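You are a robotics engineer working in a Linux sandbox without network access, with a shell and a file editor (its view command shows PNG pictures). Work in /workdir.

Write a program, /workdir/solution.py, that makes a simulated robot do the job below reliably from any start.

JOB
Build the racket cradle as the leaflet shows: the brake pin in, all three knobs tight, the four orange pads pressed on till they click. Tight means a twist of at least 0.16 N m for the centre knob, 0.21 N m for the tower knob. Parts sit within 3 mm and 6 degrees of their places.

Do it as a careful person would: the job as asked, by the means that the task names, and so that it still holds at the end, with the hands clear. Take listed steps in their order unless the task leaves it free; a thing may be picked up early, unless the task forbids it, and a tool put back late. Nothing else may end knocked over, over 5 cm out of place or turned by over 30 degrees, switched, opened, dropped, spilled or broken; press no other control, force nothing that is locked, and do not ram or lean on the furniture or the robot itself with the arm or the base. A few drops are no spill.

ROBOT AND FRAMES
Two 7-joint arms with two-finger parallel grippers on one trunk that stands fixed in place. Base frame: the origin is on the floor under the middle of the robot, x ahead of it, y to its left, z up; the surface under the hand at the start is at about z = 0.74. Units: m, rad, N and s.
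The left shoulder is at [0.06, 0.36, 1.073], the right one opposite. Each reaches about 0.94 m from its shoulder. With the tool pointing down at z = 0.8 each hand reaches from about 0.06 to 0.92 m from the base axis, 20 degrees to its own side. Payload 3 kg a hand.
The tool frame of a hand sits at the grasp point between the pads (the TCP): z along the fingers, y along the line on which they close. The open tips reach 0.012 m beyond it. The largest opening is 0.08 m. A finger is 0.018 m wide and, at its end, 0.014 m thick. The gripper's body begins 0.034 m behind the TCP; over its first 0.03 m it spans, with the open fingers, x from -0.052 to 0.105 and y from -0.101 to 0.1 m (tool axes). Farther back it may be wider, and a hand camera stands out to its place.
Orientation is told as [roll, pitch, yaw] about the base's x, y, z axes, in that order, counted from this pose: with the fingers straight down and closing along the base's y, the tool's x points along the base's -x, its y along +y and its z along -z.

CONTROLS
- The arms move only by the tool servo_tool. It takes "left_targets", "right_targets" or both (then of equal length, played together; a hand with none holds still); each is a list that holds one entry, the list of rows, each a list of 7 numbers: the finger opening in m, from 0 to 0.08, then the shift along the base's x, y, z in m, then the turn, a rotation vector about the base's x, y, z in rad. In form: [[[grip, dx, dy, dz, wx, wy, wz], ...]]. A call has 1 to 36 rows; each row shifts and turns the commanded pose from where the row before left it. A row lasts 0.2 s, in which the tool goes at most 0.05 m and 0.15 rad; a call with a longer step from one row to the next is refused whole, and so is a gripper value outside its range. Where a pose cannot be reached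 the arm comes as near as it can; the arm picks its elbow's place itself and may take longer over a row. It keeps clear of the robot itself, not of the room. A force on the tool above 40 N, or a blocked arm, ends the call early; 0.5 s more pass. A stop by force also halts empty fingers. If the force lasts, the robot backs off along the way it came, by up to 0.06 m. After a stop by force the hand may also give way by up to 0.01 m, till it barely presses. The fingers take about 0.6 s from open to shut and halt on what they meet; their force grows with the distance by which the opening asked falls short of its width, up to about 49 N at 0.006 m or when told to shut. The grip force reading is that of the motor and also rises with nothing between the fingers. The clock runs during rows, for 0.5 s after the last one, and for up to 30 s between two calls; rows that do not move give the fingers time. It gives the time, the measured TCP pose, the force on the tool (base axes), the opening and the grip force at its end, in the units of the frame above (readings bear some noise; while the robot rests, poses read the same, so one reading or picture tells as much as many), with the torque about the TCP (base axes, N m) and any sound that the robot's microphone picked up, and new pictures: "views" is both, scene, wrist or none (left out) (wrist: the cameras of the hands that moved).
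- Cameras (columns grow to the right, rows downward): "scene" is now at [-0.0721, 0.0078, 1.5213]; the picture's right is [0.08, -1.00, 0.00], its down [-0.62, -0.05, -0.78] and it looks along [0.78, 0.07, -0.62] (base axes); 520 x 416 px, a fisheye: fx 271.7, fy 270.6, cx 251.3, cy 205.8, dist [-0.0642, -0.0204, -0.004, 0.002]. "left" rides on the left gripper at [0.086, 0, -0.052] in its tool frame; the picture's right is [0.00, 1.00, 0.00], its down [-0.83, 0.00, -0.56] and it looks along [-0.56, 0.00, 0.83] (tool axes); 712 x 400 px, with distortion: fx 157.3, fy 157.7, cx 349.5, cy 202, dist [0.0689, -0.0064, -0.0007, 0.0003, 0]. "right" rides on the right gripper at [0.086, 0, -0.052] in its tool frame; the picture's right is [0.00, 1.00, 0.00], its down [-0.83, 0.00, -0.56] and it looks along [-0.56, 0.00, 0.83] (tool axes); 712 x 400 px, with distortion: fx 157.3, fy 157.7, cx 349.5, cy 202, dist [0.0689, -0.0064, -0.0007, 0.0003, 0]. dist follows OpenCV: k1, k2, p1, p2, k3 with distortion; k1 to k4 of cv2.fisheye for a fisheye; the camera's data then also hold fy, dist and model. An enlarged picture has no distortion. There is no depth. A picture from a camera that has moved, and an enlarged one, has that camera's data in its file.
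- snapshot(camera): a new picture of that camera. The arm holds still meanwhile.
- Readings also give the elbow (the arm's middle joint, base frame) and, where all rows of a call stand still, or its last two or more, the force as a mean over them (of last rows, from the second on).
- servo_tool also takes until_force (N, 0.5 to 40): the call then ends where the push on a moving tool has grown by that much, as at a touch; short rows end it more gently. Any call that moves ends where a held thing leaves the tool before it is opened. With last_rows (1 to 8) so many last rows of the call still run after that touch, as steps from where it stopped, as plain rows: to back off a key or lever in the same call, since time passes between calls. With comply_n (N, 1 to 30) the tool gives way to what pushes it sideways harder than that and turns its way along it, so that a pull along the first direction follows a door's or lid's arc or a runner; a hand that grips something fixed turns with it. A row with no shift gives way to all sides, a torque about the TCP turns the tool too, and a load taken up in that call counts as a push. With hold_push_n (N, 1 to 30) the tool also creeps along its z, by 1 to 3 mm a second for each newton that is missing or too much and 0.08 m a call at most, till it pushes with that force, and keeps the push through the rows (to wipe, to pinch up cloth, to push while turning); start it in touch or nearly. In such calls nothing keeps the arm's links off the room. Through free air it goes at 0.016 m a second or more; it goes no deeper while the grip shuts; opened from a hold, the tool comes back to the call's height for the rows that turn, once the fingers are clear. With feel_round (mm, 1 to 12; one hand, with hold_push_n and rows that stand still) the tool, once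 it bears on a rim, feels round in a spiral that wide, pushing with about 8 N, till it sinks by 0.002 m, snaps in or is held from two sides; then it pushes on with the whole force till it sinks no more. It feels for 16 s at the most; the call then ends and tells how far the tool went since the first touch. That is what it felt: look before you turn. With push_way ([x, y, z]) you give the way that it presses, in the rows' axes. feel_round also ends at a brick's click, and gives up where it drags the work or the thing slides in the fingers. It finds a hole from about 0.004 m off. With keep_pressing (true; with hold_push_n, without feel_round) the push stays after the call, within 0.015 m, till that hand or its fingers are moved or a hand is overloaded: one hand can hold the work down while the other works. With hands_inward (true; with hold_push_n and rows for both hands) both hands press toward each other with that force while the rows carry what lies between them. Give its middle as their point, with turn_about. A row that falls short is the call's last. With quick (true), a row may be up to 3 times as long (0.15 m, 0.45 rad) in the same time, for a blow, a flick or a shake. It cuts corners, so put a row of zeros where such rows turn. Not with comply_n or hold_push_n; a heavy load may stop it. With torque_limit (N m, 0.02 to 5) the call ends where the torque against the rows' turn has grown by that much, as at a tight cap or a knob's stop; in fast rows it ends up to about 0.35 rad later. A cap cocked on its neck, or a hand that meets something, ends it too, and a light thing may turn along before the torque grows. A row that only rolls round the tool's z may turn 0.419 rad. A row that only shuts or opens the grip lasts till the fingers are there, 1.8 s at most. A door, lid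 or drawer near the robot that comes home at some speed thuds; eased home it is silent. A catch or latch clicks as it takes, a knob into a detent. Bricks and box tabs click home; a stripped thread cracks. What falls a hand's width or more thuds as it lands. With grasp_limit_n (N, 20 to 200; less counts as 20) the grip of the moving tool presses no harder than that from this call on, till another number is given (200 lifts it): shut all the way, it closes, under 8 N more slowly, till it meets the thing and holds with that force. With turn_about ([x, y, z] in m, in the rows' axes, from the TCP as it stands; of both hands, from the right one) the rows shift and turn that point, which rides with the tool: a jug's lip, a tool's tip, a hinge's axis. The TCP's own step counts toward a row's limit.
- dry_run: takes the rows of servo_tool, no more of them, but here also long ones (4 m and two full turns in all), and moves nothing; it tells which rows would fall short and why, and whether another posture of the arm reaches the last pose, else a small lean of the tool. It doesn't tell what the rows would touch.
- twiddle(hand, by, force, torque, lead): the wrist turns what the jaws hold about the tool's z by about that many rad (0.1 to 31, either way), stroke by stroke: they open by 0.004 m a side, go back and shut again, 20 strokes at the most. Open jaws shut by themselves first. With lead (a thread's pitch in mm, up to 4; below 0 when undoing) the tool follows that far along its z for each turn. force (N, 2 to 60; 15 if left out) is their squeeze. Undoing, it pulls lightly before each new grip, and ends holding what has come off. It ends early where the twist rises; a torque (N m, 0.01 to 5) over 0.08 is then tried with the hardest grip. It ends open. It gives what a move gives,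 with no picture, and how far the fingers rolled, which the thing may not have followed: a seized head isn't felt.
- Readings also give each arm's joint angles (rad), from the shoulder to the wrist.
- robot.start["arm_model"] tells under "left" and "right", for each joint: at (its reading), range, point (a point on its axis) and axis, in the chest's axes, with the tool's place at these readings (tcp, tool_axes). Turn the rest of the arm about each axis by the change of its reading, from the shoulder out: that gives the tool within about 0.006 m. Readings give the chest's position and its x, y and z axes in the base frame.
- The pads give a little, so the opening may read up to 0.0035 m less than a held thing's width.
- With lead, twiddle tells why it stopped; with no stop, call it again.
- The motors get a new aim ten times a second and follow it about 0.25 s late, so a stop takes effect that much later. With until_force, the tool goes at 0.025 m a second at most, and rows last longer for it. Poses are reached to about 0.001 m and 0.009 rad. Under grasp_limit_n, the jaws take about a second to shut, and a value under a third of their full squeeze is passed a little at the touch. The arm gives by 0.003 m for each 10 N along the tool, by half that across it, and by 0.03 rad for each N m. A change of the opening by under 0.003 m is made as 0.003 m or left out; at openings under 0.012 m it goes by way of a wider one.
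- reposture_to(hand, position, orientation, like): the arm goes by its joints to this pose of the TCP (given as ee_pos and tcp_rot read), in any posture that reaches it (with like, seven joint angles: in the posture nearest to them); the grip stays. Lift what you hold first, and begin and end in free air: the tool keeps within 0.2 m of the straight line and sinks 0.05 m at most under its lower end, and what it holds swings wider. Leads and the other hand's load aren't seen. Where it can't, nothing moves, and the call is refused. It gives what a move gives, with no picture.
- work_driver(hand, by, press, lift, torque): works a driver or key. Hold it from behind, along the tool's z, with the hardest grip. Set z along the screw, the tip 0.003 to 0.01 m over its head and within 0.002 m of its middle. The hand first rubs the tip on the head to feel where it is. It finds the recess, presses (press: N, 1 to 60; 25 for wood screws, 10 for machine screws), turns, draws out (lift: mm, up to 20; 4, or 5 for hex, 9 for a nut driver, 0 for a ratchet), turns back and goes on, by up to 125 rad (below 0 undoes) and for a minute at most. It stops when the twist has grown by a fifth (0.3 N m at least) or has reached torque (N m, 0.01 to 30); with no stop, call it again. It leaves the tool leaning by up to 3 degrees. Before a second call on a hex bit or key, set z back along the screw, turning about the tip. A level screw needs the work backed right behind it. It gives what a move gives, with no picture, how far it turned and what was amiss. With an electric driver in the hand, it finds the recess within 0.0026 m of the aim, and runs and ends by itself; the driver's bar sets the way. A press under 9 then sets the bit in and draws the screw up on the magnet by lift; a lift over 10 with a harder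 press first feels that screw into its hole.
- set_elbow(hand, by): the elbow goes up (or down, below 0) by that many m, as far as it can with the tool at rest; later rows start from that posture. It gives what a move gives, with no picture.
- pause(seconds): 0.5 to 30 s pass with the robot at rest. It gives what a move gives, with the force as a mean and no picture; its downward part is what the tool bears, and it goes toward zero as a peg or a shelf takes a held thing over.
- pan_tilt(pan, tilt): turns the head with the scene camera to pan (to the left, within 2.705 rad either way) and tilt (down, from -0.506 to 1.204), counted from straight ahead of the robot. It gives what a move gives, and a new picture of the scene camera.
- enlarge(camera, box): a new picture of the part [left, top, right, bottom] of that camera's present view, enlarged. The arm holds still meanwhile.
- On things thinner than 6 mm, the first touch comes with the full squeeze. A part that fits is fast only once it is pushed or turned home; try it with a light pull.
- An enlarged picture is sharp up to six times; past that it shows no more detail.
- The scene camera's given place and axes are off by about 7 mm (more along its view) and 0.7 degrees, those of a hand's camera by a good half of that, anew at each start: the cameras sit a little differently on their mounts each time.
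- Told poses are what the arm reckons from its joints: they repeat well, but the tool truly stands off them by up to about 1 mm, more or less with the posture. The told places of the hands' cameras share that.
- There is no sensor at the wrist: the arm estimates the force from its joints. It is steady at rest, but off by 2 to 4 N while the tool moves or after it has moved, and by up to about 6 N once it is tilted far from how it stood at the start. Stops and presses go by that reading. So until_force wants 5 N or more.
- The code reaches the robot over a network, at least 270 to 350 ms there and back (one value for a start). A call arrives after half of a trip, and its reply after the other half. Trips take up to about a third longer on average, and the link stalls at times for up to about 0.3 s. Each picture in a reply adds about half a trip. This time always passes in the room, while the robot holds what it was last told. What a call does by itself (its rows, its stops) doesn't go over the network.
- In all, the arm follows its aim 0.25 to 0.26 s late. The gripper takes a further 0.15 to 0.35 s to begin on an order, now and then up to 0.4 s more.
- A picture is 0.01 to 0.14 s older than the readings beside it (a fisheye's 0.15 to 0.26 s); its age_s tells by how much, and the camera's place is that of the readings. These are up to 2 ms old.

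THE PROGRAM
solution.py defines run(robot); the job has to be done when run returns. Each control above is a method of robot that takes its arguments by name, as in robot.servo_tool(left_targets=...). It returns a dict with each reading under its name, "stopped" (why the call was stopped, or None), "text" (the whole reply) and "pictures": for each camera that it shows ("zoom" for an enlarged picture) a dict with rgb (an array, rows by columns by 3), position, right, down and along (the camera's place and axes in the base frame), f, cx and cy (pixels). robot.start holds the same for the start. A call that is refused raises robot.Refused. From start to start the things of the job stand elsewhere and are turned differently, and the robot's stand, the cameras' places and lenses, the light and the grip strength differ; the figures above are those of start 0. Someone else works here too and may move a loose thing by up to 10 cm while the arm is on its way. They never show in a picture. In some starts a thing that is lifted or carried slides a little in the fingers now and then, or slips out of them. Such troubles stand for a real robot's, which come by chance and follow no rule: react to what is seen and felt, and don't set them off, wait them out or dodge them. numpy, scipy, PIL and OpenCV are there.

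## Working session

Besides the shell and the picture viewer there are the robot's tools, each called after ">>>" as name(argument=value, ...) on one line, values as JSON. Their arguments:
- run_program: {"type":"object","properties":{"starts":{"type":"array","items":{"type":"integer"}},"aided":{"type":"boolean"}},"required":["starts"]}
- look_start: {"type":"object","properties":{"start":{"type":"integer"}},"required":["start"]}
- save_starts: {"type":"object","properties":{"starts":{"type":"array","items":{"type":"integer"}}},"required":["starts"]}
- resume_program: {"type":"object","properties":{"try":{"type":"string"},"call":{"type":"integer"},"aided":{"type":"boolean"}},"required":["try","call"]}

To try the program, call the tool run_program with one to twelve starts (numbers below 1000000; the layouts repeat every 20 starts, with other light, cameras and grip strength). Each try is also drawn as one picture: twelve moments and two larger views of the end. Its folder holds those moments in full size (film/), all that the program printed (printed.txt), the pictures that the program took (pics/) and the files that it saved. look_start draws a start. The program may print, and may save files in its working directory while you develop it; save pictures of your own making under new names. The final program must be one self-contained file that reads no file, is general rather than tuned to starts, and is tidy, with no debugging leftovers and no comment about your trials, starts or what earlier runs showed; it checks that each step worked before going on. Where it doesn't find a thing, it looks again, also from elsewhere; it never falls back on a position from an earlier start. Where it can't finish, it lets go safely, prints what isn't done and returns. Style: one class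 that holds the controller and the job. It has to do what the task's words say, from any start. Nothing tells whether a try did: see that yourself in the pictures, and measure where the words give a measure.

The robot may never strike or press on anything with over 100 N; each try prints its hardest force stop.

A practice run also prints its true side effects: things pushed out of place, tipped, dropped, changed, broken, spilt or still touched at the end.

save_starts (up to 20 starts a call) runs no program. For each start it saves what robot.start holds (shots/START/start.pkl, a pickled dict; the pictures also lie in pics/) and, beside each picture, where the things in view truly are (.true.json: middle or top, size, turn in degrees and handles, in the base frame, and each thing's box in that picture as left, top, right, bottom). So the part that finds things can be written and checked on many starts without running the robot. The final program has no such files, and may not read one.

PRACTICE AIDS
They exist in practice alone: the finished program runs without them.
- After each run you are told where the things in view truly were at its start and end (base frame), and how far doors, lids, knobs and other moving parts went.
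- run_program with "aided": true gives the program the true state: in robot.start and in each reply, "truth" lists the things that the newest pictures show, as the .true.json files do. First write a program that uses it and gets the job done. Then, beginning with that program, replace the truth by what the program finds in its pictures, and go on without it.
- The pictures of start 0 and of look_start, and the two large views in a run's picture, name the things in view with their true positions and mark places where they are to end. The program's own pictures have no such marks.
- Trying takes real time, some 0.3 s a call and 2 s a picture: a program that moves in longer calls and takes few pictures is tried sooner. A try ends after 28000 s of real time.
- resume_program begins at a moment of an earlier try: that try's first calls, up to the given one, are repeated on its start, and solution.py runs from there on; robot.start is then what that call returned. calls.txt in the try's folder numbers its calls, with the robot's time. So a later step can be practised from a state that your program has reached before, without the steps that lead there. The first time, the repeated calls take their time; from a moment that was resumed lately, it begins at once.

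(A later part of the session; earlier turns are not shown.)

View /tmp/a.png

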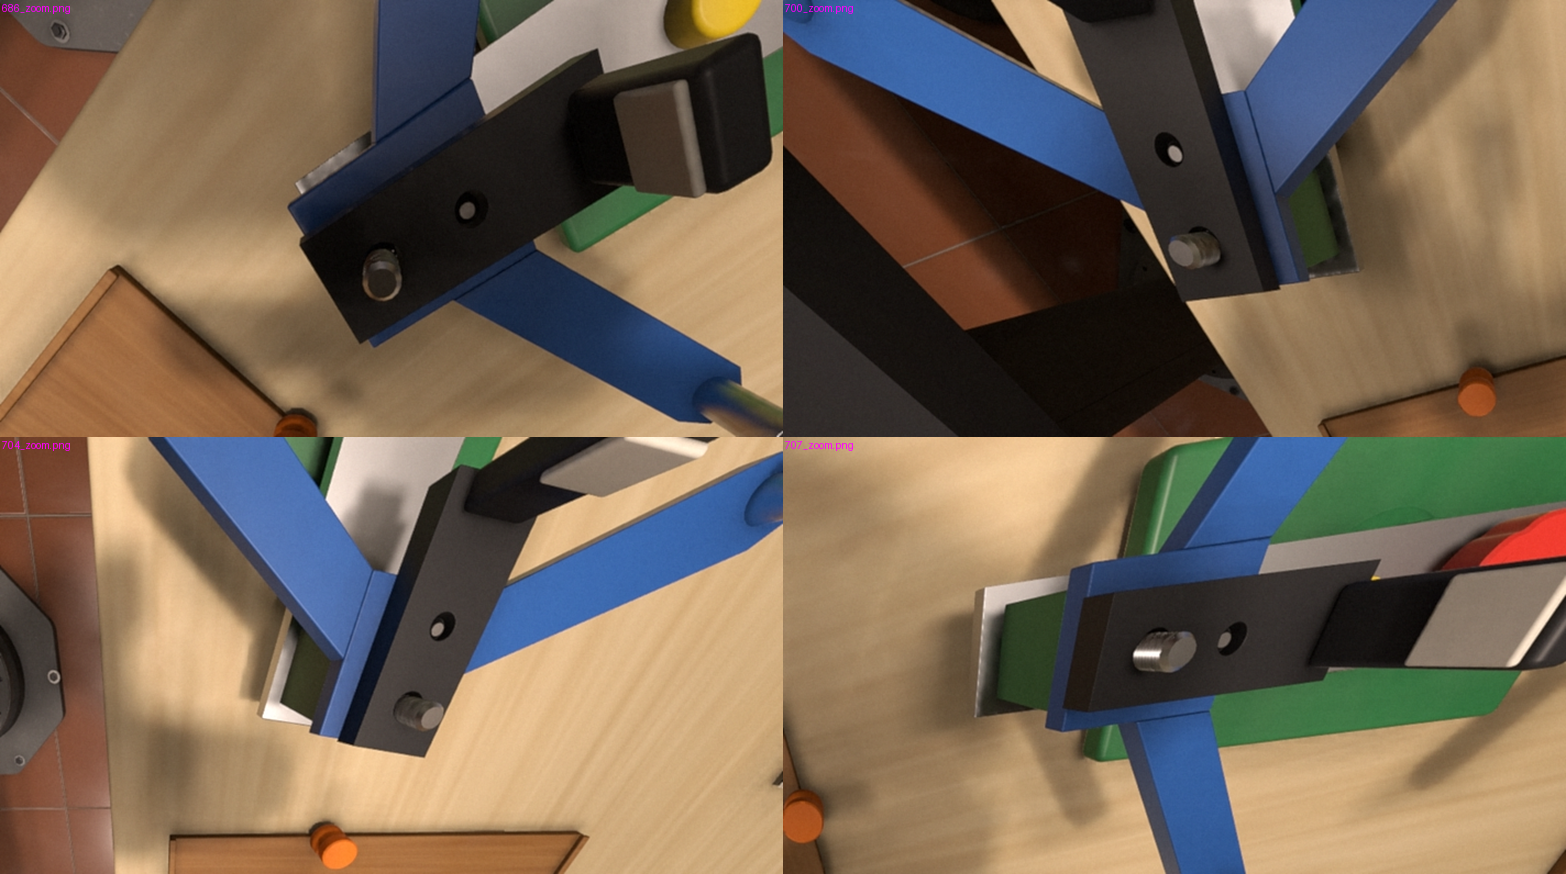

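```bash
cd /workdir; grep -n -A16 "^FITS" src/*.py; grep -n -B1 -A14 "def knob_shape" src/b_models.py; grep -n -A14 "^STEPS" src/*.py; for r in 047 048 041; do grep -h "feel_round" runs/${r}_start*/log.txt | wc -l; done; python dev/fr.py 047 0 | head -60
```

```text
src/e_reach.py:209:FITS = {kind: Record(entry=entry, on=on, short=short, slack=slack) for kind, (entry, on, short, slack) in {
src/e_reach.py-210-    'ring': (39, 14, 0, 3), 'bar': (30, 6, 0, 1), 'pin': (39, 19, 0, 15), 'centre knob': (18, 12, 6, 3),
src/e_reach.py-211-    'block': (89, 25, 0, 14), 'arm': (39, 15, 0, 4), 'support': (29, 8.5, 0, 6), 'tower knob': (17, 12.5, 7, 3),
src/e_reach.py-212-    'pad': (15.5, 8, 3, 3)}.items()}
src/e_reach.py-213-# Where the fingertips press a part home, and how wide they stand open to straddle its rods.
src/e_reach.py-214-PRESSES = {'ring': ((0, 0, 9), 25), 'bar': ((0, 0, 12), 25), 'pin': ((0, 0, 57), 0), 'block': ((0, 0, 50), 21),
src/e_reach.py-215-           'arm': ((-11, 0, 10), 22), 'support': ((-11, 0, 12), 18), 'pad': ((0, 0, 27), 0)}
src/e_reach.py-216-# These overhang the block, and may tip forward on their rods until the tower knob clamps them.
src/e_reach.py-217-TIPPING = ('arm', 'support')
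src/e_reach.py-218-KNOBS = ('centre knob', 'tower knob')
src/e_reach.py-219-SOFT = ('pad',)
src/e_reach.py-220-
src/e_reach.py-221-
src/e_reach.py-222-def is_round(kind):
src/e_reach.py-223-    return HOLDS[kind][0][1] is None
src/e_reach.py-224-
src/e_reach.py-225-
39-
40:def knob_shape(colour, radius, count):
41-    radii = radius - 1.2 * np.maximum(np.cos(np.arange(64) * np.pi / 4), 0) ** 1.5
42-    lobes = circle(radii, count=64)
43-    solids = [column(colour, 0.6 * radius, 0, 4, edges='f'), prism(colour, lobes, 4, 16.8, edges='f'),
44-              prism(colour, lobes, 16.8, 18, circle(radii - 0.8, count=64), edges='fh')]
45-    return body(solids, [rim(5.7, 18, count=32), rim(4.05, 18, count=32), rim(4.05, 0, facing=-1)], colour=colour,
46-                count=count, rests=[(UPRIGHT, np.pi / 4), (UPSIDE_DOWN, np.pi / 4), (ON_SIDE, 2 * np.pi)])
47-
48-
49-def block_shape():
50-    rims = [rim(4.7, z, (x, 0), facing) for x in (-11, 11) for z, facing in ((50, 1), (0, -1))]
51-    return body([box('green', (-23, 23), (-16, 16), (0, 50))], rims, colour='green', count=2,
52-                rests=[(UPRIGHT, HALF_TURN), (ON_SIDE, HALF_TURN), (ON_END, HALF_TURN)])
53-
54-
src/e_reach.py:181:STEPS = [('base', None, None), ('ring', 0, frame(40 * Z)), ('bar', 0, frame(49 * Z)), ('pin', 0, frame((55, 0, 22))),
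src/e_reach.py-182-         ('centre knob', 0, frame(61 * Z))]
src/e_reach.py:183:STEPS += [(kind, 2, frame(axes=rot(0, 0, yaw)) @ frame((x, 0, z)))
src/e_reach.py-184-          for kind, x, z in (('block', 149, 12), ('arm', 160, 62), ('support', 160, 72), ('tower knob', 160, 84))
src/e_reach.py-185-          for yaw in (0, HALF_TURN)]
src/e_reach.py:186:STEPS += [('pad', arm, frame((-66.4, y, 40.6))) for arm in (7, 8) for y in (-88.5, 88.5)]
src/e_reach.py-187-
src/e_reach.py-188-# Where a part can be held, best first: the point, the line on which the fingers close (None: any diameter), the width.
src/e_reach.py-189-HOLDS = {'ring': [((0, 0, 4.5), None, 46)],
src/e_reach.py-190-         'bar': [((0, 0, 6), Y, 45), ((-25, 0, 6), Y, 45), ((25, 0, 6), Y, 45)],
src/e_reach.py-191-         'pin': [((0, 0, z), None, 18) for z in (49, 53, 44)] + [((0, 0, z), None, 8) for z in (24, 16)],
src/e_reach.py-192-         'centre knob': [((0, 0, 12), None, 38)],
src/e_reach.py-193-         'tower knob': [((0, 0, 12), None, 32)],
src/e_reach.py-194-         'block': [((0, 0, z), axis, width) for z in (47, 25, 3) for axis, width in ((Y, 32), (X, 46))]
src/e_reach.py-195-         + [((0, 0, 25), Z, 50)],
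src/e_reach.py-196-         'arm': [((-10, 0, 5), X, 48), ((3, 0, 5), Y, 40)],
src/e_reach.py-197-         'support': [((-10, 0, 6), Y, 26), ((0, 0, 6), Y, 26), ((-50, 0, 42), Y, 17), ((-20.5, 0, 6), X, 69),
src/e_reach.py-198-                     ((-20.5, 0, 12), X, 69), ((-11, 0, 6), Z, 12)],
src/e_reach.py-199-         'pad': [((0, 0, 16), None, 24), ((0, 0, 20), None, 24)]}
src/e_reach.py-200-# Further holds that only serve to move a part about on the table.
13
10
16
== 047_start140
< track True bar(436.4 151.7 789.0|y160.4 l0.4) s0.81
#292 t680 r 3  (295.0 202.2 958.1|y-19.6 s0.1) w31.9 F[0, 0, -2] Tz0.05
TRUE block (296, 202, 936) y-19 t0
< measure_grasp  (295.3 202.0 910.9|y-19.4 l0.5) in tool [-0.14 -0.06 47.33] [ 0.2 -0.3 -0.2] bias [-0.7  0.   0.6]
#295 t682 r 2  (294.9 201.9 950.5|y-20.1 s0.2) w31.9 F[0, 0, -1] Tz0.16
#296 t684 r 4 {uf: 7.0} (295.0 202.7 941.5|y-20.1 s0.7) w31.9 F[0, -1, 0] Tz0.21
#297 t688 r 36 {uf: 7.0} (294.8 203.5 918.1|y-19.6 s0.6) w31.9 F[1, 0, 1] Tz0.10 stopped in row 15 (right hand): TOUCH
#298 t690 r 33 {uf: 12} (294.9 202.8 915.1|y-19.6 s0.6) w31.9 F[1, 0, -2] Tz0.18 stopped in row 6 (right hand): TOUCH
#299 t711 r 2 FEEL (296.4 209.2 850.5|y-20.0 s0.3) w31.9 F[8, -5, 5] Tz0.17  : [0.0018, 0.0052, -0.0006]
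#300 t719 r 33 {uf: 14} (293.1 211.3 946.6|y-20.0 s0.3) w31.9 F[1, 0, -3] Tz-0.19
#301 t721 r 4  (356.8 179.9 976.7|y-20.0 s0.1) w31.9 F[0, -1, -2] Tz0.09
TRUE block (358, 180, 954) y-20 t1; bar (435, 152, 839) y-22 t0; pin (384, 172, 793) y134 t4; ring (435, 152, 784) y-67 t0
== 047_start147
< track True bar(566.1 21.5 789.0|y112.5 l0.5) s0.80
#457 t998 l 2  (522.5 124.5 953.3|y-67.3 s0.6) w18.1 F[1, 1, -1] Tz-0.14
TRUE support (511, 151, 938) y113 t0
< measure_grasp  (503.7 169.7 910.7|y112.6 l0.6) in tool [4.948e+01 2.000e-02 4.218e+01] [  -0.     0.  -179.9] bias [ 0.6 -0.  -0.7]
#460 t1002 l 2  (522.4 124.3 945.4|y-67.3 s0.5) w18.1 F[1, 2, 0] Tz-0.06
#461 t1003 l 4 {uf: 7.0} (523.1 125.0 935.9|y-67.3 s0.5) w18.1 F[0, 2, -1] Tz-0.17
#462 t1007 l 18 {uf: 7.0} (523.6 124.7 915.3|y-67.2 s0.4) w18.1 F[1, 2, 0] Tz-0.34 stopped in row 14 (left hand): TOUCH
#463 t1009 l 8 {uf: 12} (523.5 124.3 915.0|y-67.6 s0.7) w18.1 F[0, 0, 1] Tz-0.18 stopped in row 5 (left hand): TOUCH
#464 t1015 l 2 FEEL (525.3 123.0 902.1|y-65.7 s1.6) w18.1 F[0, 3, 1] Tz0.04 : [0.0013, -0.0014, -0.0126]
#465 t1016 l 1  (525.3 123.0 902.1|y-65.7 s1.5) w31.0 F[-1, 3, 0] Tz0.05
#466 t1018 l 3  (525.0 122.9 937.1|y-65.7 s1.5) w31.0 F[0, 3, -2] Tz-0.04
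< let_go support(504.6 169.2 861.3|y114.2 l1.6) s0.75
== 047_start148
< track True bar(460.8 8.0 788.9|y15.1 l0.5) s0.85
#366 t802 l 3  (606.3 47.9 923.1|y-74.4 s0.6) w47.5 F[-1, -2, -1] Tz-0.07
TRUE arm (587, 42, 939) y16 t0
< measure_grasp  (616.0 49.8 910.5|y15.3 l0.7) in tool [-0.55  9.96 12.87] [  0.2  -0.1 -89.7] bias [-0.3 -0.1  0.1]
#369 t805 l 2  (606.4 47.6 915.5|y-74.9 s0.5) w47.5 F[-2, 0, 0] Tz0.12
#370 t807 l 4 {uf: 7.0} (606.8 47.3 906.2|y-74.4 s0.7) w47.5 F[-2, 0, 2] Tz-0.01
#371 t810 l 22 {uf: 7.0} (606.9 47.5 886.6|y-74.4 s0.4) w47.5 F[-3, -1, 3] Tz0.14 stopped in row 13 (left hand): TOUCH
#372 t812 l 12 {uf: 12} (607.0 47.4 886.6|y-74.9 s0.4) w47.5 F[-3, 0, 3] Tz0.07 stopped in row 5 (left hand): TOUCH
#373 t817 l 2 FEEL (606.1 47.7 864.1|y-74.9 s0.3) w47.5 F[-2, 0, 1] Tz-0.12 : [-0.0008, 0.0, -0.0224]
#374 t819 l 1  (606.1 47.7 864.1|y-74.9 s0.3) w61.7 F[-2, 0, 1] Tz-0.14
#375 t820 l 3  (606.8 47.6 899.5|y-74.9 s0.2) w61.7 F[-2, 0, 1] Tz-0.13
< let_go arm(615.8 49.8 851.2|y14.8 l0.2) s0.76
== 047_start148
< track True bar(461.8 7.6 788.9|y15.2 l0.2) s0.85
#403 t864 l 3  (305.1 -35.1 925.2|y-164.8 s0.2) w39.8 F[-3, 0, 0] Tz-0.03
TRUE arm (338, -26, 940) y-165 t0
< measure_grasp  (307.4 -34.2 911.8|y-164.9 l0.3) in tool [2.530e+00 1.000e-02 1.379e+01] [0.1 0.1 0.2] bias [ 0.2  0.  -0.1]
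#406 t867 l 2  (305.0 -35.8 918.6|y-164.8 s0.0) w39.8 F[-2, -1, 0] Tz-0.16
#407 t869 l 4 {uf: 7.0} (305.7 -35.0 908.6|y-164.7 s0.7) w39.8 F[-2, -1, 0] Tz0.03
#408 t872 l 23 {uf: 7.0} (305.5 -34.7 887.2|y-164.7 s0.3) w39.8 F[-2, 1, 3] Tz-0.01 stopped in row 14 (left hand): TOUCH
#409 t874 l 12 {uf: 12} (305.5 -34.9 887.2|y-164.7 s0.3) w39.8 F[-2, 0, 3] Tz0.08 stopped in row 4 (left hand): TOUCH
#410 t878 l 2 FEEL (304.7 -35.6 864.6|y-164.7 s0.3) w39.8 F[-1, 0, 3] Tz-0.07 : [-0.0007, -0.0004, -0.0224]
#411 t880 l 1  (304.7 -35.6 864.6|y-164.7 s0.3) w53.8 F[-1, 0, 2] Tz-0.08
#412 t881 l 3  (304.3 -35.2 899.8|y-164.7 s0.3) w53.8 F[0, 0, -1] Tz-0.07
< let_go arm(307.1 -34.9 850.8|y-164.9 l0.2) s0.83
== 047_start148
< track True bar(460.6 8.0 788.9|y15.1 l0.3) s0.85
#440 t933 l 4  (567.8 37.0 954.3|y15.1 s0.9) w18.0 F[-2, -1, 0] Tz-0.04
TRUE support (597, 45, 938) y15 t0
< measure_grasp  (615.6 50.2 910.7|y15.0 l0.7) in tool [-5.011e+01 -3.000e-02  4.248e+01] [-0.2 -0.4  0.1] bias [ 0.  0. -0.]
#443 t936 l 2  (568.3 36.3 945.8|y15.4 s0.8) w18.0 F[-2, -1, 0] Tz0.11
#444 t938 l 3 {uf: 7.0} (567.7 36.2 937.5|y15.4 s0.6) w18.0 F[-2, -1, 2] Tz0.11
#445 t941 l 18 {uf: 7.0} (567.9 35.9 916.3|y14.9 s0.3) w18.0 F[-2, -1, 2] Tz-0.09 stopped in row 14 (left hand): TOUCH
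```

```bash
cd /workdir; ls runs | cut -d_ -f1 | uniq -c | tr '\n' ' '; cat > /tmp/kn.py <<'E'
import glob,re,sys
for f in sorted(glob.glob('/workdir/runs/04[178]_start*/log.txt')+glob.glob('/workdir/runs/03[345]_start*/log.txt')):
    L=[l.strip() for l in open(f)]
    for i,s in enumerate(L):
        if s.startswith('> insert') :
            j=next((k for k in range(i,len(L)) if L[k].startswith('< insert') or L[k].startswith('! insert') or 'insert' in L[k] and k>i),len(L)-1)
            seg=L[i:j+1]
            if not any('let_go tower knob' in t or 'let_go centre knob' in t for t in seg): continue
            if any('feel_round' in t for t in seg):
                print('==',f[14:27])
                k0=max(k for k,t in enumerate(seg) if t.startswith('< measure_grasp'))
                k0=[k for k,t in enumerate(seg) if t.startswith('< measure_grasp')][0]
                for t in seg[k0-3:]:
                    if t.startswith('> ') or 'picture' in t: continue
                    t=re.sub(r' q3 \S+ ey\S+','',t); t=re.sub(r"\{'hold_push.*\]\}",'FEEL',t)
                    t=t.replace("{'until_force'","{uf").replace('servo_t ','').replace(' | ','|').replace('yaw ','y').replace('slant ','s').replace('lean ','l')
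                    print(t[:330] if 'FEEL' in t else t[:130])
E
python /tmp/kn.py | head -120
```

```text
      1 002       1 003       1 004       1 005       1 006       1 007       1 008       3 009      12 010       2 011       2 012       1 013       2 014       1 015       1 016       1 017       1 018       1 019       1 020       1 021       1 022       8 023      12 024       4 025       1 026       9 027       2 028      10 029       1 030       1 031       1 032      12 033      12 034      12 035      12 036       1 037      12 038       1 039       1 040      12 041      12 042       1 043       6 044      12 045      12 046      12 047      12 048      12 049 
```

```bash
cd /workdir; grep -n "tower knob" runs/047_start147/log.txt | head -20 | cut -c1-200; grep -c "" runs/047_start147/log.txt; grep -n "insert" runs/047_start147/log.txt | head -5 | cut -c1-200; cat dev/mk.py; cat dev/appendix.py
```

```text
40:  > notice rec [block, centre knob, pad, tower knob, ring]
52:  > notice rec [block, centre knob, pad, tower knob, ring]
90:  found tower knob(595.2 -266.6 748.0 | yaw -17.5 lean 0.0) s0.64
91:  found tower knob(770.2 -349.9 747.9 | yaw 9.5 lean 0.0) s0.63
911:> mount tower knob bar(564.9 21.7 788.9 | yaw 112.1 lean 0.2) s0.80 (160.0 0.0 84.0 | yaw 0.0 lean 0.0)
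912:  === STEP 10 tower knob resume at call 509 cpu 67
925:  > fetch tower knob bar(564.9 21.3 788.9 | yaw 112.1 lean 0.3) s0.80 (160.0 0.0 84.0 | yaw 0.0 lean 0.0)
926:    > search tower knob
927:    > inspect right tower knob(596.2 -266.4 747.8 | yaw -16.4 lean 0.1) s0.87
932:      > notice rec [tower knob]
935:    < inspect tower knob(595.8 -266.3 748.0 | yaw 28.1 lean 0.2) s0.82 tower knob(595.9 -266.3 748.2 | yaw -16.9 lean 0.1) s0.82 cpu 1.4
936:    > take tower knob(595.8 -266.3 748.0 | yaw 28.1 lean 0.2) s0.82 plan[right c0.14 take(595.9 -266.3 761.3 | yaw 13.1 slant 0.2) w32 o46 early0.1 seat(504.2 169.6 879.5 | yaw 67.1 lean 0.3)]
937:      > grip tower knob(595.8 -266.3 748.0 | yaw 28.1 lean 0.2) s0.82 plan[right c0.14 take(595.9 -266.3 761.3 | yaw 13.1 slant 0.2) w32 o46 early0.1 seat(504.2 169.6 879.5 | yaw 67.1 lean 0.3)]
948:    < take  tower knob(596.6 -266.9 748.0 | yaw 28.1 lean 0.3) s0.82 
969:    < let_go tower knob(505.3 169.7 880.4 | yaw 66.7 lean 0.5) s0.82 
970:  < insert tower knob(505.3 169.7 880.4 | yaw 66.7 lean 0.5) s0.82 cpu 1.7
971:  > secure tower knob(505.3 169.7 880.4 | yaw 66.7 lean 0.5) s0.82 (160.0 0.0 84.0 | yaw 0.0 lean 0.0)
972:    > height_over tower knob(505.3 169.7 880.4 | yaw 66.7 lean 0.5) s0.82
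979:    < height_over 6.52 tower knob(505.7 169.3 879.6 | yaw 76.3 lean 0.5) s0.82 
980:    > tighten tower knob(505.7 169.3 879.6 | yaw 76.3 lean 0.5) s0.82 6.52
1833
138:  > insert right base(565.2 21.3 740.0 | yaw -68.0 lean 0.0) s0.69 (0.0 0.0 40.0 | yaw 90.0 lean 0.0)
142:      #84 picture 24 insert/aim_at
148:      #87 picture 25 insert/measure_grasp
158:  < insert ring(565.3 21.8 780.2 | yaw 21.7 lean 0.1) s0.90 
202:  > insert left base(565.5 21.4 740.0 | yaw -68.0 lean 0.0) s0.69 (0.0 0.0 49.0 | yaw 180.0 lean 0.0)
"""mk.py [final] [resume=path] [stop=n] : builds solution.py from src"""
import sys,glob,subprocess
code=''.join(open(f).read() for f in sorted(glob.glob('/workdir/src/*.py')))
open('/workdir/build.py','w').write(code)
a=dict(x.split('=') if '=' in x else (x,1) for x in sys.argv[1:])
if 'final' not in a:
    app=open('/workdir/dev/appendix.py').read()
    if 'resume' in a: app=app.replace('RESUME = None','RESUME = %r'%('/workdir/runs/'+a['resume']))
    if 'stop' in a: app=app.replace('STOP_AFTER = None','STOP_AFTER = '+a['stop'])
    code+=app
    if 'extra' in a: code+=open('/workdir/dev/'+a['extra']).read()
compile(code,'solution.py','exec')
open('/workdir/solution.py','w').write(code)
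print('built',len(code.split('\n')),'lines',a)


# ---- development appendix (not part of the final program)
import functools, os, pickle, time, traceback
STOP_AFTER = None
LOG = open('log.txt', 'w')
DEPTH = [0]


def say(*a):
    print('  ' * DEPTH[0] + ' '.join(str(x) for x in a), file=LOG, flush=True)


def ps(T):
    R = T[:3, :3]
    return '(%.1f %.1f %.1f | yaw %.1f lean %.1f)' % (*T[:3, 3], np.degrees(np.arctan2(R[1, 0], R[0, 0])), np.degrees(lean(T)))


def ts(T):
    R = T[:3, :3]
    return '(%.1f %.1f %.1f | yaw %.1f slant %.1f)' % (*T[:3, 3], np.degrees(np.arctan2(-R[0, 1], R[1, 1])), np.degrees(slant(T)))


def short(x):
    if isinstance(x, Record):
        if hasattr(x, 'chain'): return x.name
        if hasattr(x, 'kind'): return '%s%s s%.2f' % (x.kind, ps(x.pose), getattr(x, 'score', 0))
        if hasattr(x, 'grip'): return 'plan[%s c%.2f take%s w%d o%d early%.1f seat%s]' % (x.hand.name, x.cost, ts(x.grip.tool), x.grip.width, x.grip.opening, x.early, ps(x.seat))
        return 'rec'
    if isinstance(x, np.ndarray):
        return (ts(x) if x[2, 2] < -0.3 else ps(x)) if x.shape == (4, 4) else str(np.round(x, 1).tolist()) if x.size < 7 else 'arr%s' % (x.shape,)
    if isinstance(x, (float, np.floating)): return '%.2f' % x
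    if isinstance(x, (list, tuple)): return '[' + ', '.join(short(y) for y in x[:5]) + ']'
    if callable(x): return 'fn'
    return str(x)


def draw(v, things, scale=1):
    im = np.ascontiguousarray((255 * (v.rgb / 255) ** .75).astype(np.uint8)[:, :, ::-1])
    for t in things:
        E = visible_edges(v, t, things)
        if not len(E): continue
        m = match_edges(v, t.pose, E, 2)
        for u, w, d in zip(m.pixels, m.weight, m.miss):
            cv2.circle(im, tuple(int(x) for x in u * 16), 14, (255, 255, 0) if w > .2 and abs(d) < 1.2 else (255, 0, 255), -1, cv2.LINE_AA, 4)
    return im


class Dev(CradleBuilder):
    count = 0
    pending = None
    usual = set('clock|chest position|chest axes|head pan, tilt'.split('|')) | {a + b for a in ('left_', 'right_') for b in 'ee_pos|tcp_rot|force|torque|gripper_width|grip_force|joint angles|elbow'.split('|')}
    shots = []

    def __init__(self, robot):
        if robot.start['clock'] > 1:
            self.robot, self.readings = robot, dict(robot.start)
        else:
            super().__init__(robot)

    def flush(self):
        if self.pending:
            v, tag = self.pending
            held = [copied(h.held, pose=v.screens[0].pose @ h.grasp) for h in self.hands if h.held and h.name == v.hand]
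            rec = dict(told=v.told, n=v.n, tag=tag, hand=v.hand, mount=inverse(v.told) @ v.pose, tool=v.screens[0].pose, width=v.width, tint=v.tint, call=v.call, truth=v.truth,
                       things=[(t.kind, t.pose.copy(), t.score, bool(t.carrier)) for t in self.things], held=[(t.kind, t.pose) for t in held], bounds=self.bounds)
            self.shots.append(rec)
            pickle.dump(self.shots, open('shots.pkl', 'wb'))
            self.pending = None

    def call(self, control, **a):
        self.flush()
        Dev.count += 1
        try:
            r = super().call(control, **a)
        except Exception as e:
            say('#%d' % Dev.count, control, 'REFUSED', e)
            raise
        self.last = r
        if control not in ('enlarge', 'pause'):
            n = a.get('hand') or ('left' if 'left_targets' in a else 'right')
            h = self.left if n == 'left' else self.right
            rows = a.get(n + '_targets', [[]])[0]
            opts = {k: v for k, v in a.items() if not k.endswith('targets') and k not in ('hand', 'like', 'position', 'orientation')}
            extra = [l for l in r['text'].split('\n') if l.strip() and (l.split(':')[0] not in self.usual) and not l.startswith(('truth', 'stopped')) and 'joints allow' not in l and 'mean force' not in l and 'stops so far' not in l and not l.startswith('hardest press')]
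            say('#%d t%.0f' % (Dev.count, r['clock']), control[:7], n[0], len(rows), opts or '', ts(self.tool(h)), 'w%.1f' % self.width(h),
                'F%s' % np.round(r[n + '_force']).astype(int).tolist(), 'Tz%.2f' % r[n + '_torque'][2], 'q3 %.2f ey%.0f' % (r[n + '_joint angles'][2], r[n + '_elbow'][1] * 1000), (r['stopped'] or '').replace('the force on the tool changed by as much as was asked', 'TOUCH').split('; the commanded')[0], ' | '.join(extra)[:400])
        return r

    def picture(self, hand, *a, **k):
        v = super().picture(hand, *a, **k)
        v.n, v.hand, v.width, v.tint, v.call, v.truth = len(self.shots), hand.name, self.width(hand), hand.tint, Dev.count, self.last.get('truth')
        tag = '/'.join(f.name for f in traceback.extract_stack() if f.name not in ('wrapped', 'picture', 'run', 'build', 'look', 'mount', 'insist', 'attempt', 'assemble') and 'solution' in f.filename)
        self.pending = v, tag
        say('#%d picture %d' % (Dev.count, v.n), tag)
        if v.truth:
            now = {(t['name'].split()[-1], tuple(np.round(np.array(t['centre']) * 1000).astype(int).tolist()), int(t['yaw']), int(t['tilt'])) for t in v.truth if 'centre' in t}
            if getattr(Dev, 'truths', None) and now - Dev.truths: say('TRUE', '; '.join('%s %s y%d t%d' % t for t in now - Dev.truths))
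            Dev.truths = getattr(Dev, 'truths', set()) | now
        return v

    def mount(self, kind, *a, **k):
        self.flush()
        n = sum(bool(t.carrier) for t in self.things)
        state = {k: v for k, v in vars(self).items() if k not in ('robot', 'last', 'pending')}
        state['readings'] = {k: v for k, v in self.readings.items() if k not in ('pictures', 'truth')}
        pickle.dump(state, open('state_%04d.pkl' % Dev.count, 'wb'))
        say('=== STEP', n, kind, 'resume at call', Dev.count, 'cpu %.0f' % time.process_time())
        if STOP_AFTER is not None and n >= STOP_AFTER:
            raise LookupError('dev stop')
        return super().mount(kind, *a, **k)

    def survey(self):
        if self.robot.start['clock'] > 1:
            import glob
            def miss(f):
                r = pickle.load(open(f, 'rb'))['readings']
                return sum(np.abs(np.subtract(r[k], self.robot.start[k])).sum() for k in ('left_joint angles', 'right_joint angles')) + abs(r['clock'] - self.robot.start['clock']) / 1000
            RESUME = min(glob.glob('/workdir/runs/*_%s/state_*.pkl' % os.getcwd().split('_')[-1])[::-1], key=miss)
            say('resumed from', RESUME, miss(RESUME))
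            self.last_seen, self.blanks = {k: [] for k in PARTS}, {k: [] for k in PARTS}
            vars(self).update(pickle.load(open(RESUME, 'rb')))
            self.readings.update(self.robot.start)
            Dev.count = int(RESUME[-8:-4])
            for t in self.things: t.shape = SHAPES[t.kind]
            for h in self.hands: h.bias = getattr(h, 'bias', np.zeros(3))
            self.clicks = 0
            for t in self.things:
                if t.kind in TIPPING and t.carrier and getattr(t, 'seat', None) is None:
                    x = np.sign(apply(inverse(t.carrier.pose), t.pose[:3, 3])[0])
                    t.seat = frame((160 * x, 0, 62 if t.kind == 'arm' else 72), rot(0, 0, 0 if x > 0 else np.pi))
            for t in self.of('tower knob'):
                if t.carrier: self.flatten(t)
            return
        super().survey()
        for h in self.hands: say('mount', h.name, np.round(h.mount[:3, 3], 2), np.round(rotvec(h.mount[:3, :3]) * 1000, 1), h.tint)
        say('bounds', self.bounds.round().tolist())
        for t in self.things: say('  found', short(t))


def traced(name):
    f = getattr(Dev, name)

    @functools.wraps(f)
    def wrapped(self, *a, **k):
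        say('>', name, *[short(x) for x in a])
        DEPTH[0] += 1
        t = time.process_time()
        try:
            r = f(self, *a, **k)
        except Exception as e:
            say('!', type(e).__name__, e)
            raise
        finally:
            DEPTH[0] -= 1
        after = [short(x) for x in a if isinstance(x, Record) and hasattr(x, 'kind')] if name in AFTER else []
        if name == 'measure_grasp': after = [ps(self.tool(a[0]) @ a[0].grasp), 'in tool', np.round(a[0].grasp[:3, 3], 2), np.round(np.degrees(rotvec(a[0].grasp[:3, :3] @ FINGERS_DOWN)), 1), 'bias', np.round(a[0].bias, 1)]
        if name == 'gauge_grasp': after = ['bias', np.round(a[0].bias, 2), 'in tool', np.round(a[0].grasp[:3, 3], 2)]
        if r is not None or after or time.process_time() - t > 1:
            say('<', name, '' if r is None else short(r), *after, 'cpu %.1f' % (time.process_time() - t) if time.process_time() - t > 1 else '')
        return r
    setattr(Dev, name, wrapped)


AFTER = ('inspect', 'track', 'height_over', 'take')
QUIET = set('insist askew missing credible sure take_tint assemble attempt foreseen touches outlets plan viewpoint access cost_of in_reach free_places withdraw arrive draw_up check_hold has_room reaches legs route swing_to call tool joints width play move feel_down lift jaws ground posture_for outline_points routes picture hand_near of loose without effort new_hand carry_along steps build travel look flush survey free_spots'.split())
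for _name in [n for n in dir(CradleBuilder) if not n.startswith('_') and n not in QUIET and callable(getattr(CradleBuilder, n)) and not isinstance(vars(CradleBuilder).get(n), staticmethod)]:
    traced(_name)


def run(robot):
    dev = Dev(robot)
    try:
        dev.build()
    except Exception:
        say(traceback.format_exc())
        print(traceback.format_exc()[-700:])
    dev.flush()
    for t in dev.things: say('  end', short(t))
    import resource
    print('calls', Dev.count, 'clock %.0f' % dev.readings['clock'], 'cpu %.0f' % time.process_time(), 'MB', resource.getrusage(0).ru_maxrss // 1000)
```

```bash
cd /workdir; cat > /tmp/kn.py <<'E'
import glob,re,sys
import numpy as np
rows=[]
for f in sorted(glob.glob('/workdir/runs/04[178]_start*/log.txt')+glob.glob('/workdir/runs/03[345]_start*/log.txt')):
    L=[l.strip() for l in open(f)]
    for i,s in enumerate(L):
        m=re.match(r'< insert (tower knob|centre knob|pad|ring|pin)\((\S+) (\S+) (\S+)',s)
        if not m: continue
        j=max(k for k in range(i) if L[k].startswith('> insert'))
        seg=L[j:i+1]
        fr=any('feel_round' in t for t in seg)
        rows.append((m.group(1),float(m.group(4)),fr,f[14:26]))
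        if fr and 'knob' in m.group(1):
            print('==',f[14:27])
            k0=[k for k,t in enumerate(seg) if t.startswith('< track')][0]
            for t in seg[k0:]:
                if t.startswith('> ') or 'picture' in t: continue
                t=re.sub(r' q3 \S+ ey\S+','',t); t=re.sub(r"\{'hold_push.*\]\}",'FEEL',t)
                t=t.replace("{'until_force'","{uf").replace('servo_t ','').replace(' | ','|').replace('yaw ','y').replace('slant ','s').replace('lean ','l')
                print(t[:400] if 'FEEL' in t else t[:130])
for k in ('tower knob','centre knob','pad','ring','pin'):
    z=np.array([r[1] for r in rows if r[0]==k]); print(k,len(z),'feel',sum(r[2] for r in rows if r[0]==k),np.percentile(z,[0,5,50,95,100]))
E
python /tmp/kn.py | head -100; sed -n 949,979p runs/047_start147/log.txt | cut -c1-170
```

```text
== 033_start23/l
< track True base(668.1 174.3 740.0|y-92.8 l0.0) s0.66
#173 t338 r 3  (667.1 173.7 857.6|y42.4 s12.1) w35.7 F[-1, 0, 0] Tz-0.02
TRUE knob (666, 172, 850) y-63 t0
< measure_grasp  (667.5 174.0 840.5|y27.3 l0.3) in tool [ 2.61  0.16 15.62] [ 1.4 12.2 15.1] bias [ 0.6 -0.  -0.4] cpu 1.0
#176 t342 r 2  (668.3 173.6 848.6|y42.0 s12.3) w35.7 F[2, -1, 0] Tz0.05
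#177 t343 r 3 {uf: 7.0} (667.5 173.7 840.3|y42.4 s12.0) w35.7 F[2, 0, -2] Tz0.06
#178 t346 r 10 {uf: 7.0} (667.6 174.1 834.7|y42.4 s12.4) w35.7 F[1, 0, -2] Tz0.02 stopped in row 7 (right hand): TOUCH
#179 t364 r 2 FEEL (668.2 174.4 824.1|y42.6 s12.2) w34.5 F[-3, -6, 5] Tz0.06  the right tool went since the first touch: [-0.0001, 0.0, -0.0001]
#180 t366 r 1  (668.2 174.4 824.0|y42.6 s12.2) w51.5 F[1, -1, -1] Tz0.08
#181 t367 r 2  (668.9 175.6 841.8|y42.6 s12.1) w51.5 F[1, -1, -2] Tz-0.05
< let_go centre knob(668.6 175.0 808.3|y27.5 l0.2) s0.82
< insert centre knob(668.6 175.0 808.3|y27.5 l0.2) s0.82 cpu 1.7
== 033_start24/l
< track True bar(441.4 170.8 789.0|y31.4 l0.5) s0.83
#503 t1070 l 3  (577.5 253.5 925.1|y-13.9 s0.3) w31.0 F[2, 1, 1] Tz-0.06
TRUE knob (577, 254, 920) y121 t0
< measure_grasp  (578.5 253.5 911.7|y76.1 l0.6) in tool [-0.65  0.08 13.56] [ -0.7   0.5 -90.1] bias [-0.5  0.   0.3] cpu 1.1
#506 t1074 l 2  (577.5 253.8 917.6|y-13.4 s0.2) w31.0 F[0, 1, 1] Tz-0.06
#507 t1076 l 4 {uf: 7.0} (577.8 253.5 908.2|y-13.4 s0.5) w31.0 F[1, 2, 2] Tz-0.11
#508 t1078 l 8 {uf: 7.0} (578.7 253.6 899.8|y-13.6 s0.8) w31.0 F[2, 2, 1] Tz-0.05 stopped in row 7 (left hand): TOUCH
#509 t1096 l 2 FEEL (578.1 257.1 890.2|y-14.8 s1.1) w31.0 F[3, 2, 9] Tz-0.11  the left tool went since the first touch: [-0.001, 0.0026, -0.0022]
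#510 t1098 l 1  (577.9 256.9 890.9|y-14.7 s1.0) w46.1 F[0, 0, 0] Tz-0.22
#511 t1100 l 2  (576.4 257.2 906.4|y-14.7 s1.3) w46.1 F[0, 1, 0] Tz-0.30
< let_go tower knob(578.8 256.7 876.6|y75.3 l0.9) s0.85
< insert tower knob(578.8 256.7 876.6|y75.3 l0.9) s0.85 cpu 2.0
== 033_start35/l
< track True bar(524.9 220.1 789.0|y80.3 l0.1) s0.87
#568 t1378 l 3  (496.6 62.3 925.8|y-55.0 s0.3) w31.1 F[1, 0, -1] Tz0.11
TRUE knob (496, 62, 921) y-100 t0
< measure_grasp  (497.0 61.8 912.3|y-9.9 l0.1) in tool [-0.31  0.13 13.38] [  0.1   0.3 -45.1] bias [-1.   0.   0.6]
#571 t1381 l 2  (497.9 62.6 917.0|y-55.0 s0.2) w31.1 F[0, 1, 0] Tz0.24
#572 t1383 l 4 {uf: 7.0} (497.1 62.3 907.1|y-54.7 s0.5) w31.1 F[1, 0, -1] Tz0.05
#573 t1385 l 8 {uf: 7.0} (498.0 61.5 899.3|y-54.7 s0.7) w31.1 F[0, 2, 0] Tz0.06 stopped in row 7 (left hand): TOUCH
#574 t1403 l 2 FEEL (502.3 59.4 890.0|y-54.4 s1.1) w31.1 F[5, 14, 7] Tz-0.04  the left tool went since the first touch: [0.0042, -0.0012, -0.0021]
#575 t1406 l 1  (502.1 59.9 891.6|y-54.4 s0.9) w46.1 F[-1, -1, 0] Tz0.02
#576 t1407 l 2  (499.0 54.3 907.5|y-54.8 s0.5) w46.1 F[-1, 1, 0] Tz0.10
< let_go tower knob(502.7 59.4 876.6|y-9.3 l1.0) s0.84
< insert tower knob(502.7 59.4 876.6|y-9.3 l1.0) s0.84
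== 033_start49/l
< track True bar(518.2 29.7 789.0|y89.0 l0.2) s0.83
< aim_at  cpu 1.0
#529 t1176 r 3  (520.5 187.8 924.6|y43.7 s0.3) w31.3 F[0, -1, 1] Tz0.14
TRUE knob (520, 188, 921) y134 t0
< measure_grasp  (520.7 188.6 912.3|y44.0 l0.6) in tool [-0.34  0.05 12.39] [-0.2  0.8 -0.2] bias [-1.  -0.   0.7] cpu 1.1
#532 t1180 r 2  (521.5 189.8 917.3|y43.7 s1.2) w31.3 F[0, -2, 1] Tz0.13
#533 t1182 r 4 {uf: 7.0} (519.8 189.1 907.0|y43.8 s0.9) w31.3 F[1, -1, 2] Tz0.16
#534 t1185 r 8 {uf: 7.0} (521.3 189.9 898.8|y43.8 s1.0) w31.3 F[0, 0, 4] Tz0.08 stopped in row 8 (right hand): TOUCH
#535 t1192 r 2 FEEL (519.9 191.7 889.8|y43.7 s0.8) w31.3 F[0, -2, 4] Tz0.09 stopped in row 2 (right hand): it sank and bears again, or is held from two sides the right tool went since the first touch: [-0.0007, 0.0017, -0.0089]
#536 t1194 r 1  (519.6 191.5 888.3|y43.8 s0.8) w46.1 F[0, -2, 2] Tz0.10
#537 t1195 r 2  (519.6 191.8 909.1|y43.8 s0.8) w46.1 F[0, -2, 0] Tz0.02
< let_go tower knob(520.3 191.9 877.4|y43.9 l0.9) s0.76
< insert tower knob(520.3 191.9 877.4|y43.9 l0.9) s0.76 cpu 2.3
== 033_start54/l
< track True base(614.2 221.3 740.0|y-28.0 l0.0) s0.69
#237 t471 r 3  (614.4 222.0 859.9|y32.0 s9.6) w37.1 F[-1, -2, 0] Tz0.24
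TRUE knob (613, 221, 849) y77 t2
< measure_grasp  (614.6 221.4 840.9|y31.9 l0.1) in tool [ 3.33 -0.37 18.73] [-0.2  9.7  0.1] bias [-2.3 -0.   1.7]
#240 t475 r 2  (614.4 222.1 852.2|y32.0 s9.6) w37.1 F[0, -1, 3] Tz0.20
#241 t477 r 4 {uf: 7.0} (613.9 221.6 842.8|y32.0 s9.6) w37.1 F[-2, -3, 2] Tz0.15
#242 t480 r 9 {uf: 7.0} (614.7 221.8 829.2|y32.0 s10.0) w37.1 F[2, 1, 0] Tz0.24 stopped in row 9 (right hand): TOUCH
#243 t487 r 2 FEEL (614.9 221.6 828.3|y32.6 s10.0) w37.1 F[-1, -1, 1] Tz0.17 stopped in row 2 (right hand): it sank and bears again, or is held from two sides the right tool went since the first touch: [0.0004, 0.0, -0.0004]
#244 t488 r 1  (615.0 221.6 828.2|y32.6 s10.0) w52.1 F[-1, -1, 0] Tz0.20
#245 t489 r 2  (615.0 221.8 848.0|y32.6 s10.0) w52.1 F[1, -2, 0] Tz0.19
< let_go centre knob(615.1 221.3 809.3|y32.5 l0.5) s0.77
< insert centre knob(615.1 221.3 809.3|y32.5 l0.5) s0.77 cpu 1.8
== 035_start73/l
< track True bar(706.6 60.3 788.9|y71.9 l0.2) s0.79
#580 t1305 l 3  (757.8 211.7 935.8|y-33.4 s22.8) w29.8 F[2, 0, 0] Tz-0.17
#581 t1306 l 1  (757.1 212.0 927.7|y-32.9 s22.8) w29.8 F[2, -1, 1] Tz-0.07
TRUE knob (756, 213, 921) y163 t0
< measure_grasp  (754.6 213.8 911.7|y-17.6 l7.6) in tool [ 9.1   0.07 13.7 ] [ -4.   30.3 -14.9] bias [ 2.6 -0.  -1.8]
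#584 t1310 l 2  (757.1 212.6 919.2|y-33.3 s30.5) w29.8 F[3, -2, 1] Tz-0.04
#585 t1312 l 3 {uf: 7.0} (757.6 212.0 911.0|y-33.4 s30.5) w29.8 F[2, -1, 1] Tz-0.21
#586 t1314 l 8 {uf: 7.0} (757.6 212.1 906.0|y-33.4 s30.4) w29.8 F[3, 0, 2] Tz-0.17 stopped in row 6 (left hand): TOUCH
#587 t1315 l 6 {uf: 12} (758.4 212.2 905.8|y-33.4 s30.6) w29.1 F[2, -1, 1] Tz-0.06 stopped in row 5 (left hand): TOUCH
#588 t1318 l 2 FEEL (757.2 212.3 896.7|y-33.4 s30.1) w29.1 F[1, -1, 1] Tz0.00 stopped in row 2 (left hand): it sank and bears again, or is held from two sides the left tool went since the first touch: [0.0, -0.0001, -0.0083]
#589 t1320 l 1  (757.2 212.2 896.6|y-33.3 s30.1) w45.9 F[1, -1, 1] Tz-0.02
#590 t1321 l 2  (757.2 212.4 915.6|y-33.4 s30.1) w45.9 F[0, 0, -2] Tz-0.11
< let_go tower knob(756.4 212.9 880.3|y-18.2 l0.4) s0.86
< insert tower knob(756.4 212.9 880.3|y-18.2 l0.4) s0.86 cpu 1.9
== 035_start95/l
< track True bar(524.5 219.5 789.2|y80.1 l0.1) s0.87
#594 t1377 l 3  (496.7 62.1 924.6|y-54.7 s0.4) w31.2 F[0, 1, 1] Tz0.07
TRUE knob (497, 63, 920) y-100 t0
< measure_grasp  (497.4 62.0 911.4|y-9.6 l0.0) in tool [-0.59  0.21 12.92] [ -0.2   0.4 -45.2] bias [-0.  0.  0.]
#597 t1380 l 2  (496.4 60.8 916.7|y-55.2 s0.8) w31.2 F[0, 2, 1] Tz0.05
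#598 t1382 l 4 {uf: 7.0} (496.4 62.8 907.2|y-54.7 s0.3) w31.2 F[-1, 1, 1] Tz0.16
#599 t1384 l 8 {uf: 7.0} (497.3 61.7 900.3|y-55.2 s0.7) w31.2 F[-1, 0, 3] Tz0.03 stopped in row 8 (left hand): TOUCH
#600 t1386 l 5 {uf: 12} (496.9 61.7 899.8|y-55.3 s0.7) w31.2 F[-1, 0, 3] Tz0.01 stopped in row 5 (left hand): TOUCH
#601 t1393 l 2 FEEL (499.4 58.6 890.7|y-55.2 s0.7) w31.2 F[0, 2, 2] Tz0.07 stopped in row 2 (left hand): it sank and bears again, or is held from two sides the left tool went since the first touch: [0.0024, -0.0032, -0.0089]
#602 t1394 l 1  (499.2 58.6 889.6|y-55.2 s0.7) w46.2 F[0, 0, 0] Tz0.07
#603 t1396 l 2  (499.3 58.3 910.0|y-55.2 s0.7) w46.2 F[-1, 0, 0] Tz-0.06
< let_go tower knob(500.0 58.4 877.8|y-10.0 l1.0) s0.81
< insert tower knob(500.0 58.4 877.8|y-10.0 l1.0) s0.81
== 035_start96/l
< track True bar(644.8 139.7 789.1|y118.6 l0.1) s0.82
#544 t1182 l 3  (567.9 280.5 932.8|y-1.3 s0.2) w31.3 F[2, -1, -1] Tz0.04
#545 t1183 l 1  (567.8 280.5 925.0|y-1.2 s0.5) w31.3 F[2, -1, 0] Tz-0.08
TRUE knob (568, 281, 922) y179 t1
  < fetch plan[right c0.14 take(595.9 -266.3 761.3 | yaw 13.1 slant 0.2) w32 o46 early0.1 seat(504.2 169.6 879.5 | yaw 67.1 lean 0.3)] cpu 1.9
  > insert right bar(564.9 21.3 788.9 | yaw 112.1 lean 0.3) s0.80 (160.0 0.0 84.0 | yaw -45.0 lean 0.0)
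    > aim_at right bar(564.9 21.3 788.9 | yaw 112.1 lean 0.3) s0.80 [504.2, 169.6, 889.5] (503.8 169.8 928.3 | yaw 52.0 slant 0.3)
      #529 t1130 servo_t r 7  (596.7 -266.8 936.1 | yaw 13.2 slant 0.1) w30.0 F[1, 0, 1] Tz-0.08 q3 0.12 ey-343  
      #530 t1133 repostu r 0  (543.9 221.4 942.7 | yaw 52.0 slant 0.3) w30.0 F[-1, -2, 0] Tz0.12 q3 0.01 ey-142  
      #532 picture 114 insert/aim_at
      TRUE knob (543, 221, 938) y38 t0
      > track rec bar(564.9 21.3 788.9 | yaw 112.1 lean 0.3) s0.80
      < track True bar(564.5 20.4 788.9 | yaw 111.7 lean 0.3) s0.80 
    #533 t1137 servo_t r 3  (504.5 169.1 925.8 | yaw 51.5 slant 0.3) w30.0 F[0, 1, 0] Tz-0.09 q3 0.01 ey-175  
    > measure_grasp right
      #535 picture 115 insert/measure_grasp
      TRUE knob (504, 169, 921) y38 t0
    < measure_grasp  (504.9 169.2 911.9 | yaw 66.7 lean 0.4) in tool [-0.14 -0.26 13.7 ] [  0.   -0.3 -15.2] bias [ 0.2  0.  -0.1] 
    #536 t1141 servo_t r 2  (504.2 169.1 917.2 | yaw 51.5 slant 0.5) w30.0 F[0, 0, 0] Tz0.07 q3 0.01 ey-172  
    #537 t1142 servo_t r 4 {'until_force': 7.0} (504.9 169.4 907.9 | yaw 51.5 slant 0.5) w30.0 F[0, 2, 0] Tz0.19 q3 0.02 ey-170  
    #538 t1145 servo_t r 8 {'until_force': 7.0} (504.9 169.8 894.1 | yaw 51.5 slant 0.3) w30.0 F[0, 0, 0] Tz0.19 q3 0.02 ey-167 stopped in row 8 (right hand): TOUCH 
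    > let_go right 20
      #539 t1146 servo_t r 1  (504.9 169.7 894.0 | yaw 51.5 slant 0.3) w46.2 F[0, 0, 0] Tz0.18 q3 0.02 ey-167  
      #540 t1148 servo_t r 2  (504.7 169.8 914.1 | yaw 51.5 slant 0.4) w46.2 F[1, 0, 0] Tz-0.12 q3 0.02 ey-172  
    < let_go tower knob(505.3 169.7 880.4 | yaw 66.7 lean 0.5) s0.82 
  < insert tower knob(505.3 169.7 880.4 | yaw 66.7 lean 0.5) s0.82 cpu 1.7
  > secure tower knob(505.3 169.7 880.4 | yaw 66.7 lean 0.5) s0.82 (160.0 0.0 84.0 | yaw 0.0 lean 0.0)
    > height_over tower knob(505.3 169.7 880.4 | yaw 66.7 lean 0.5) s0.82
      #541 t1149 servo_t r 1  (504.6 169.6 933.5 | yaw 51.5 slant 0.3) w46.2 F[-1, 0, -1] Tz-0.09 q3 0.02 ey-177  
      #542 t1150 servo_t r 2  (481.4 204.9 959.1 | yaw 51.4 slant 0.5) w46.2 F[1, -2, -2] Tz-0.13 q3 0.04 ey-166  
      #544 picture 116 secure/height_over
      TRUE knob (504, 169, 889) y37 t0; arm (516, 138, 879) y112 t7
      > track rec bar(564.5 20.4 788.9 | yaw 111.7 lean 0.3) s0.80
      < track True bar(564.7 20.2 788.9 | yaw 111.9 lean 0.2) s0.80 
    < height_over 6.52 tower knob(505.7 169.3 879.6 | yaw 76.3 lean 0.5) s0.82 
```

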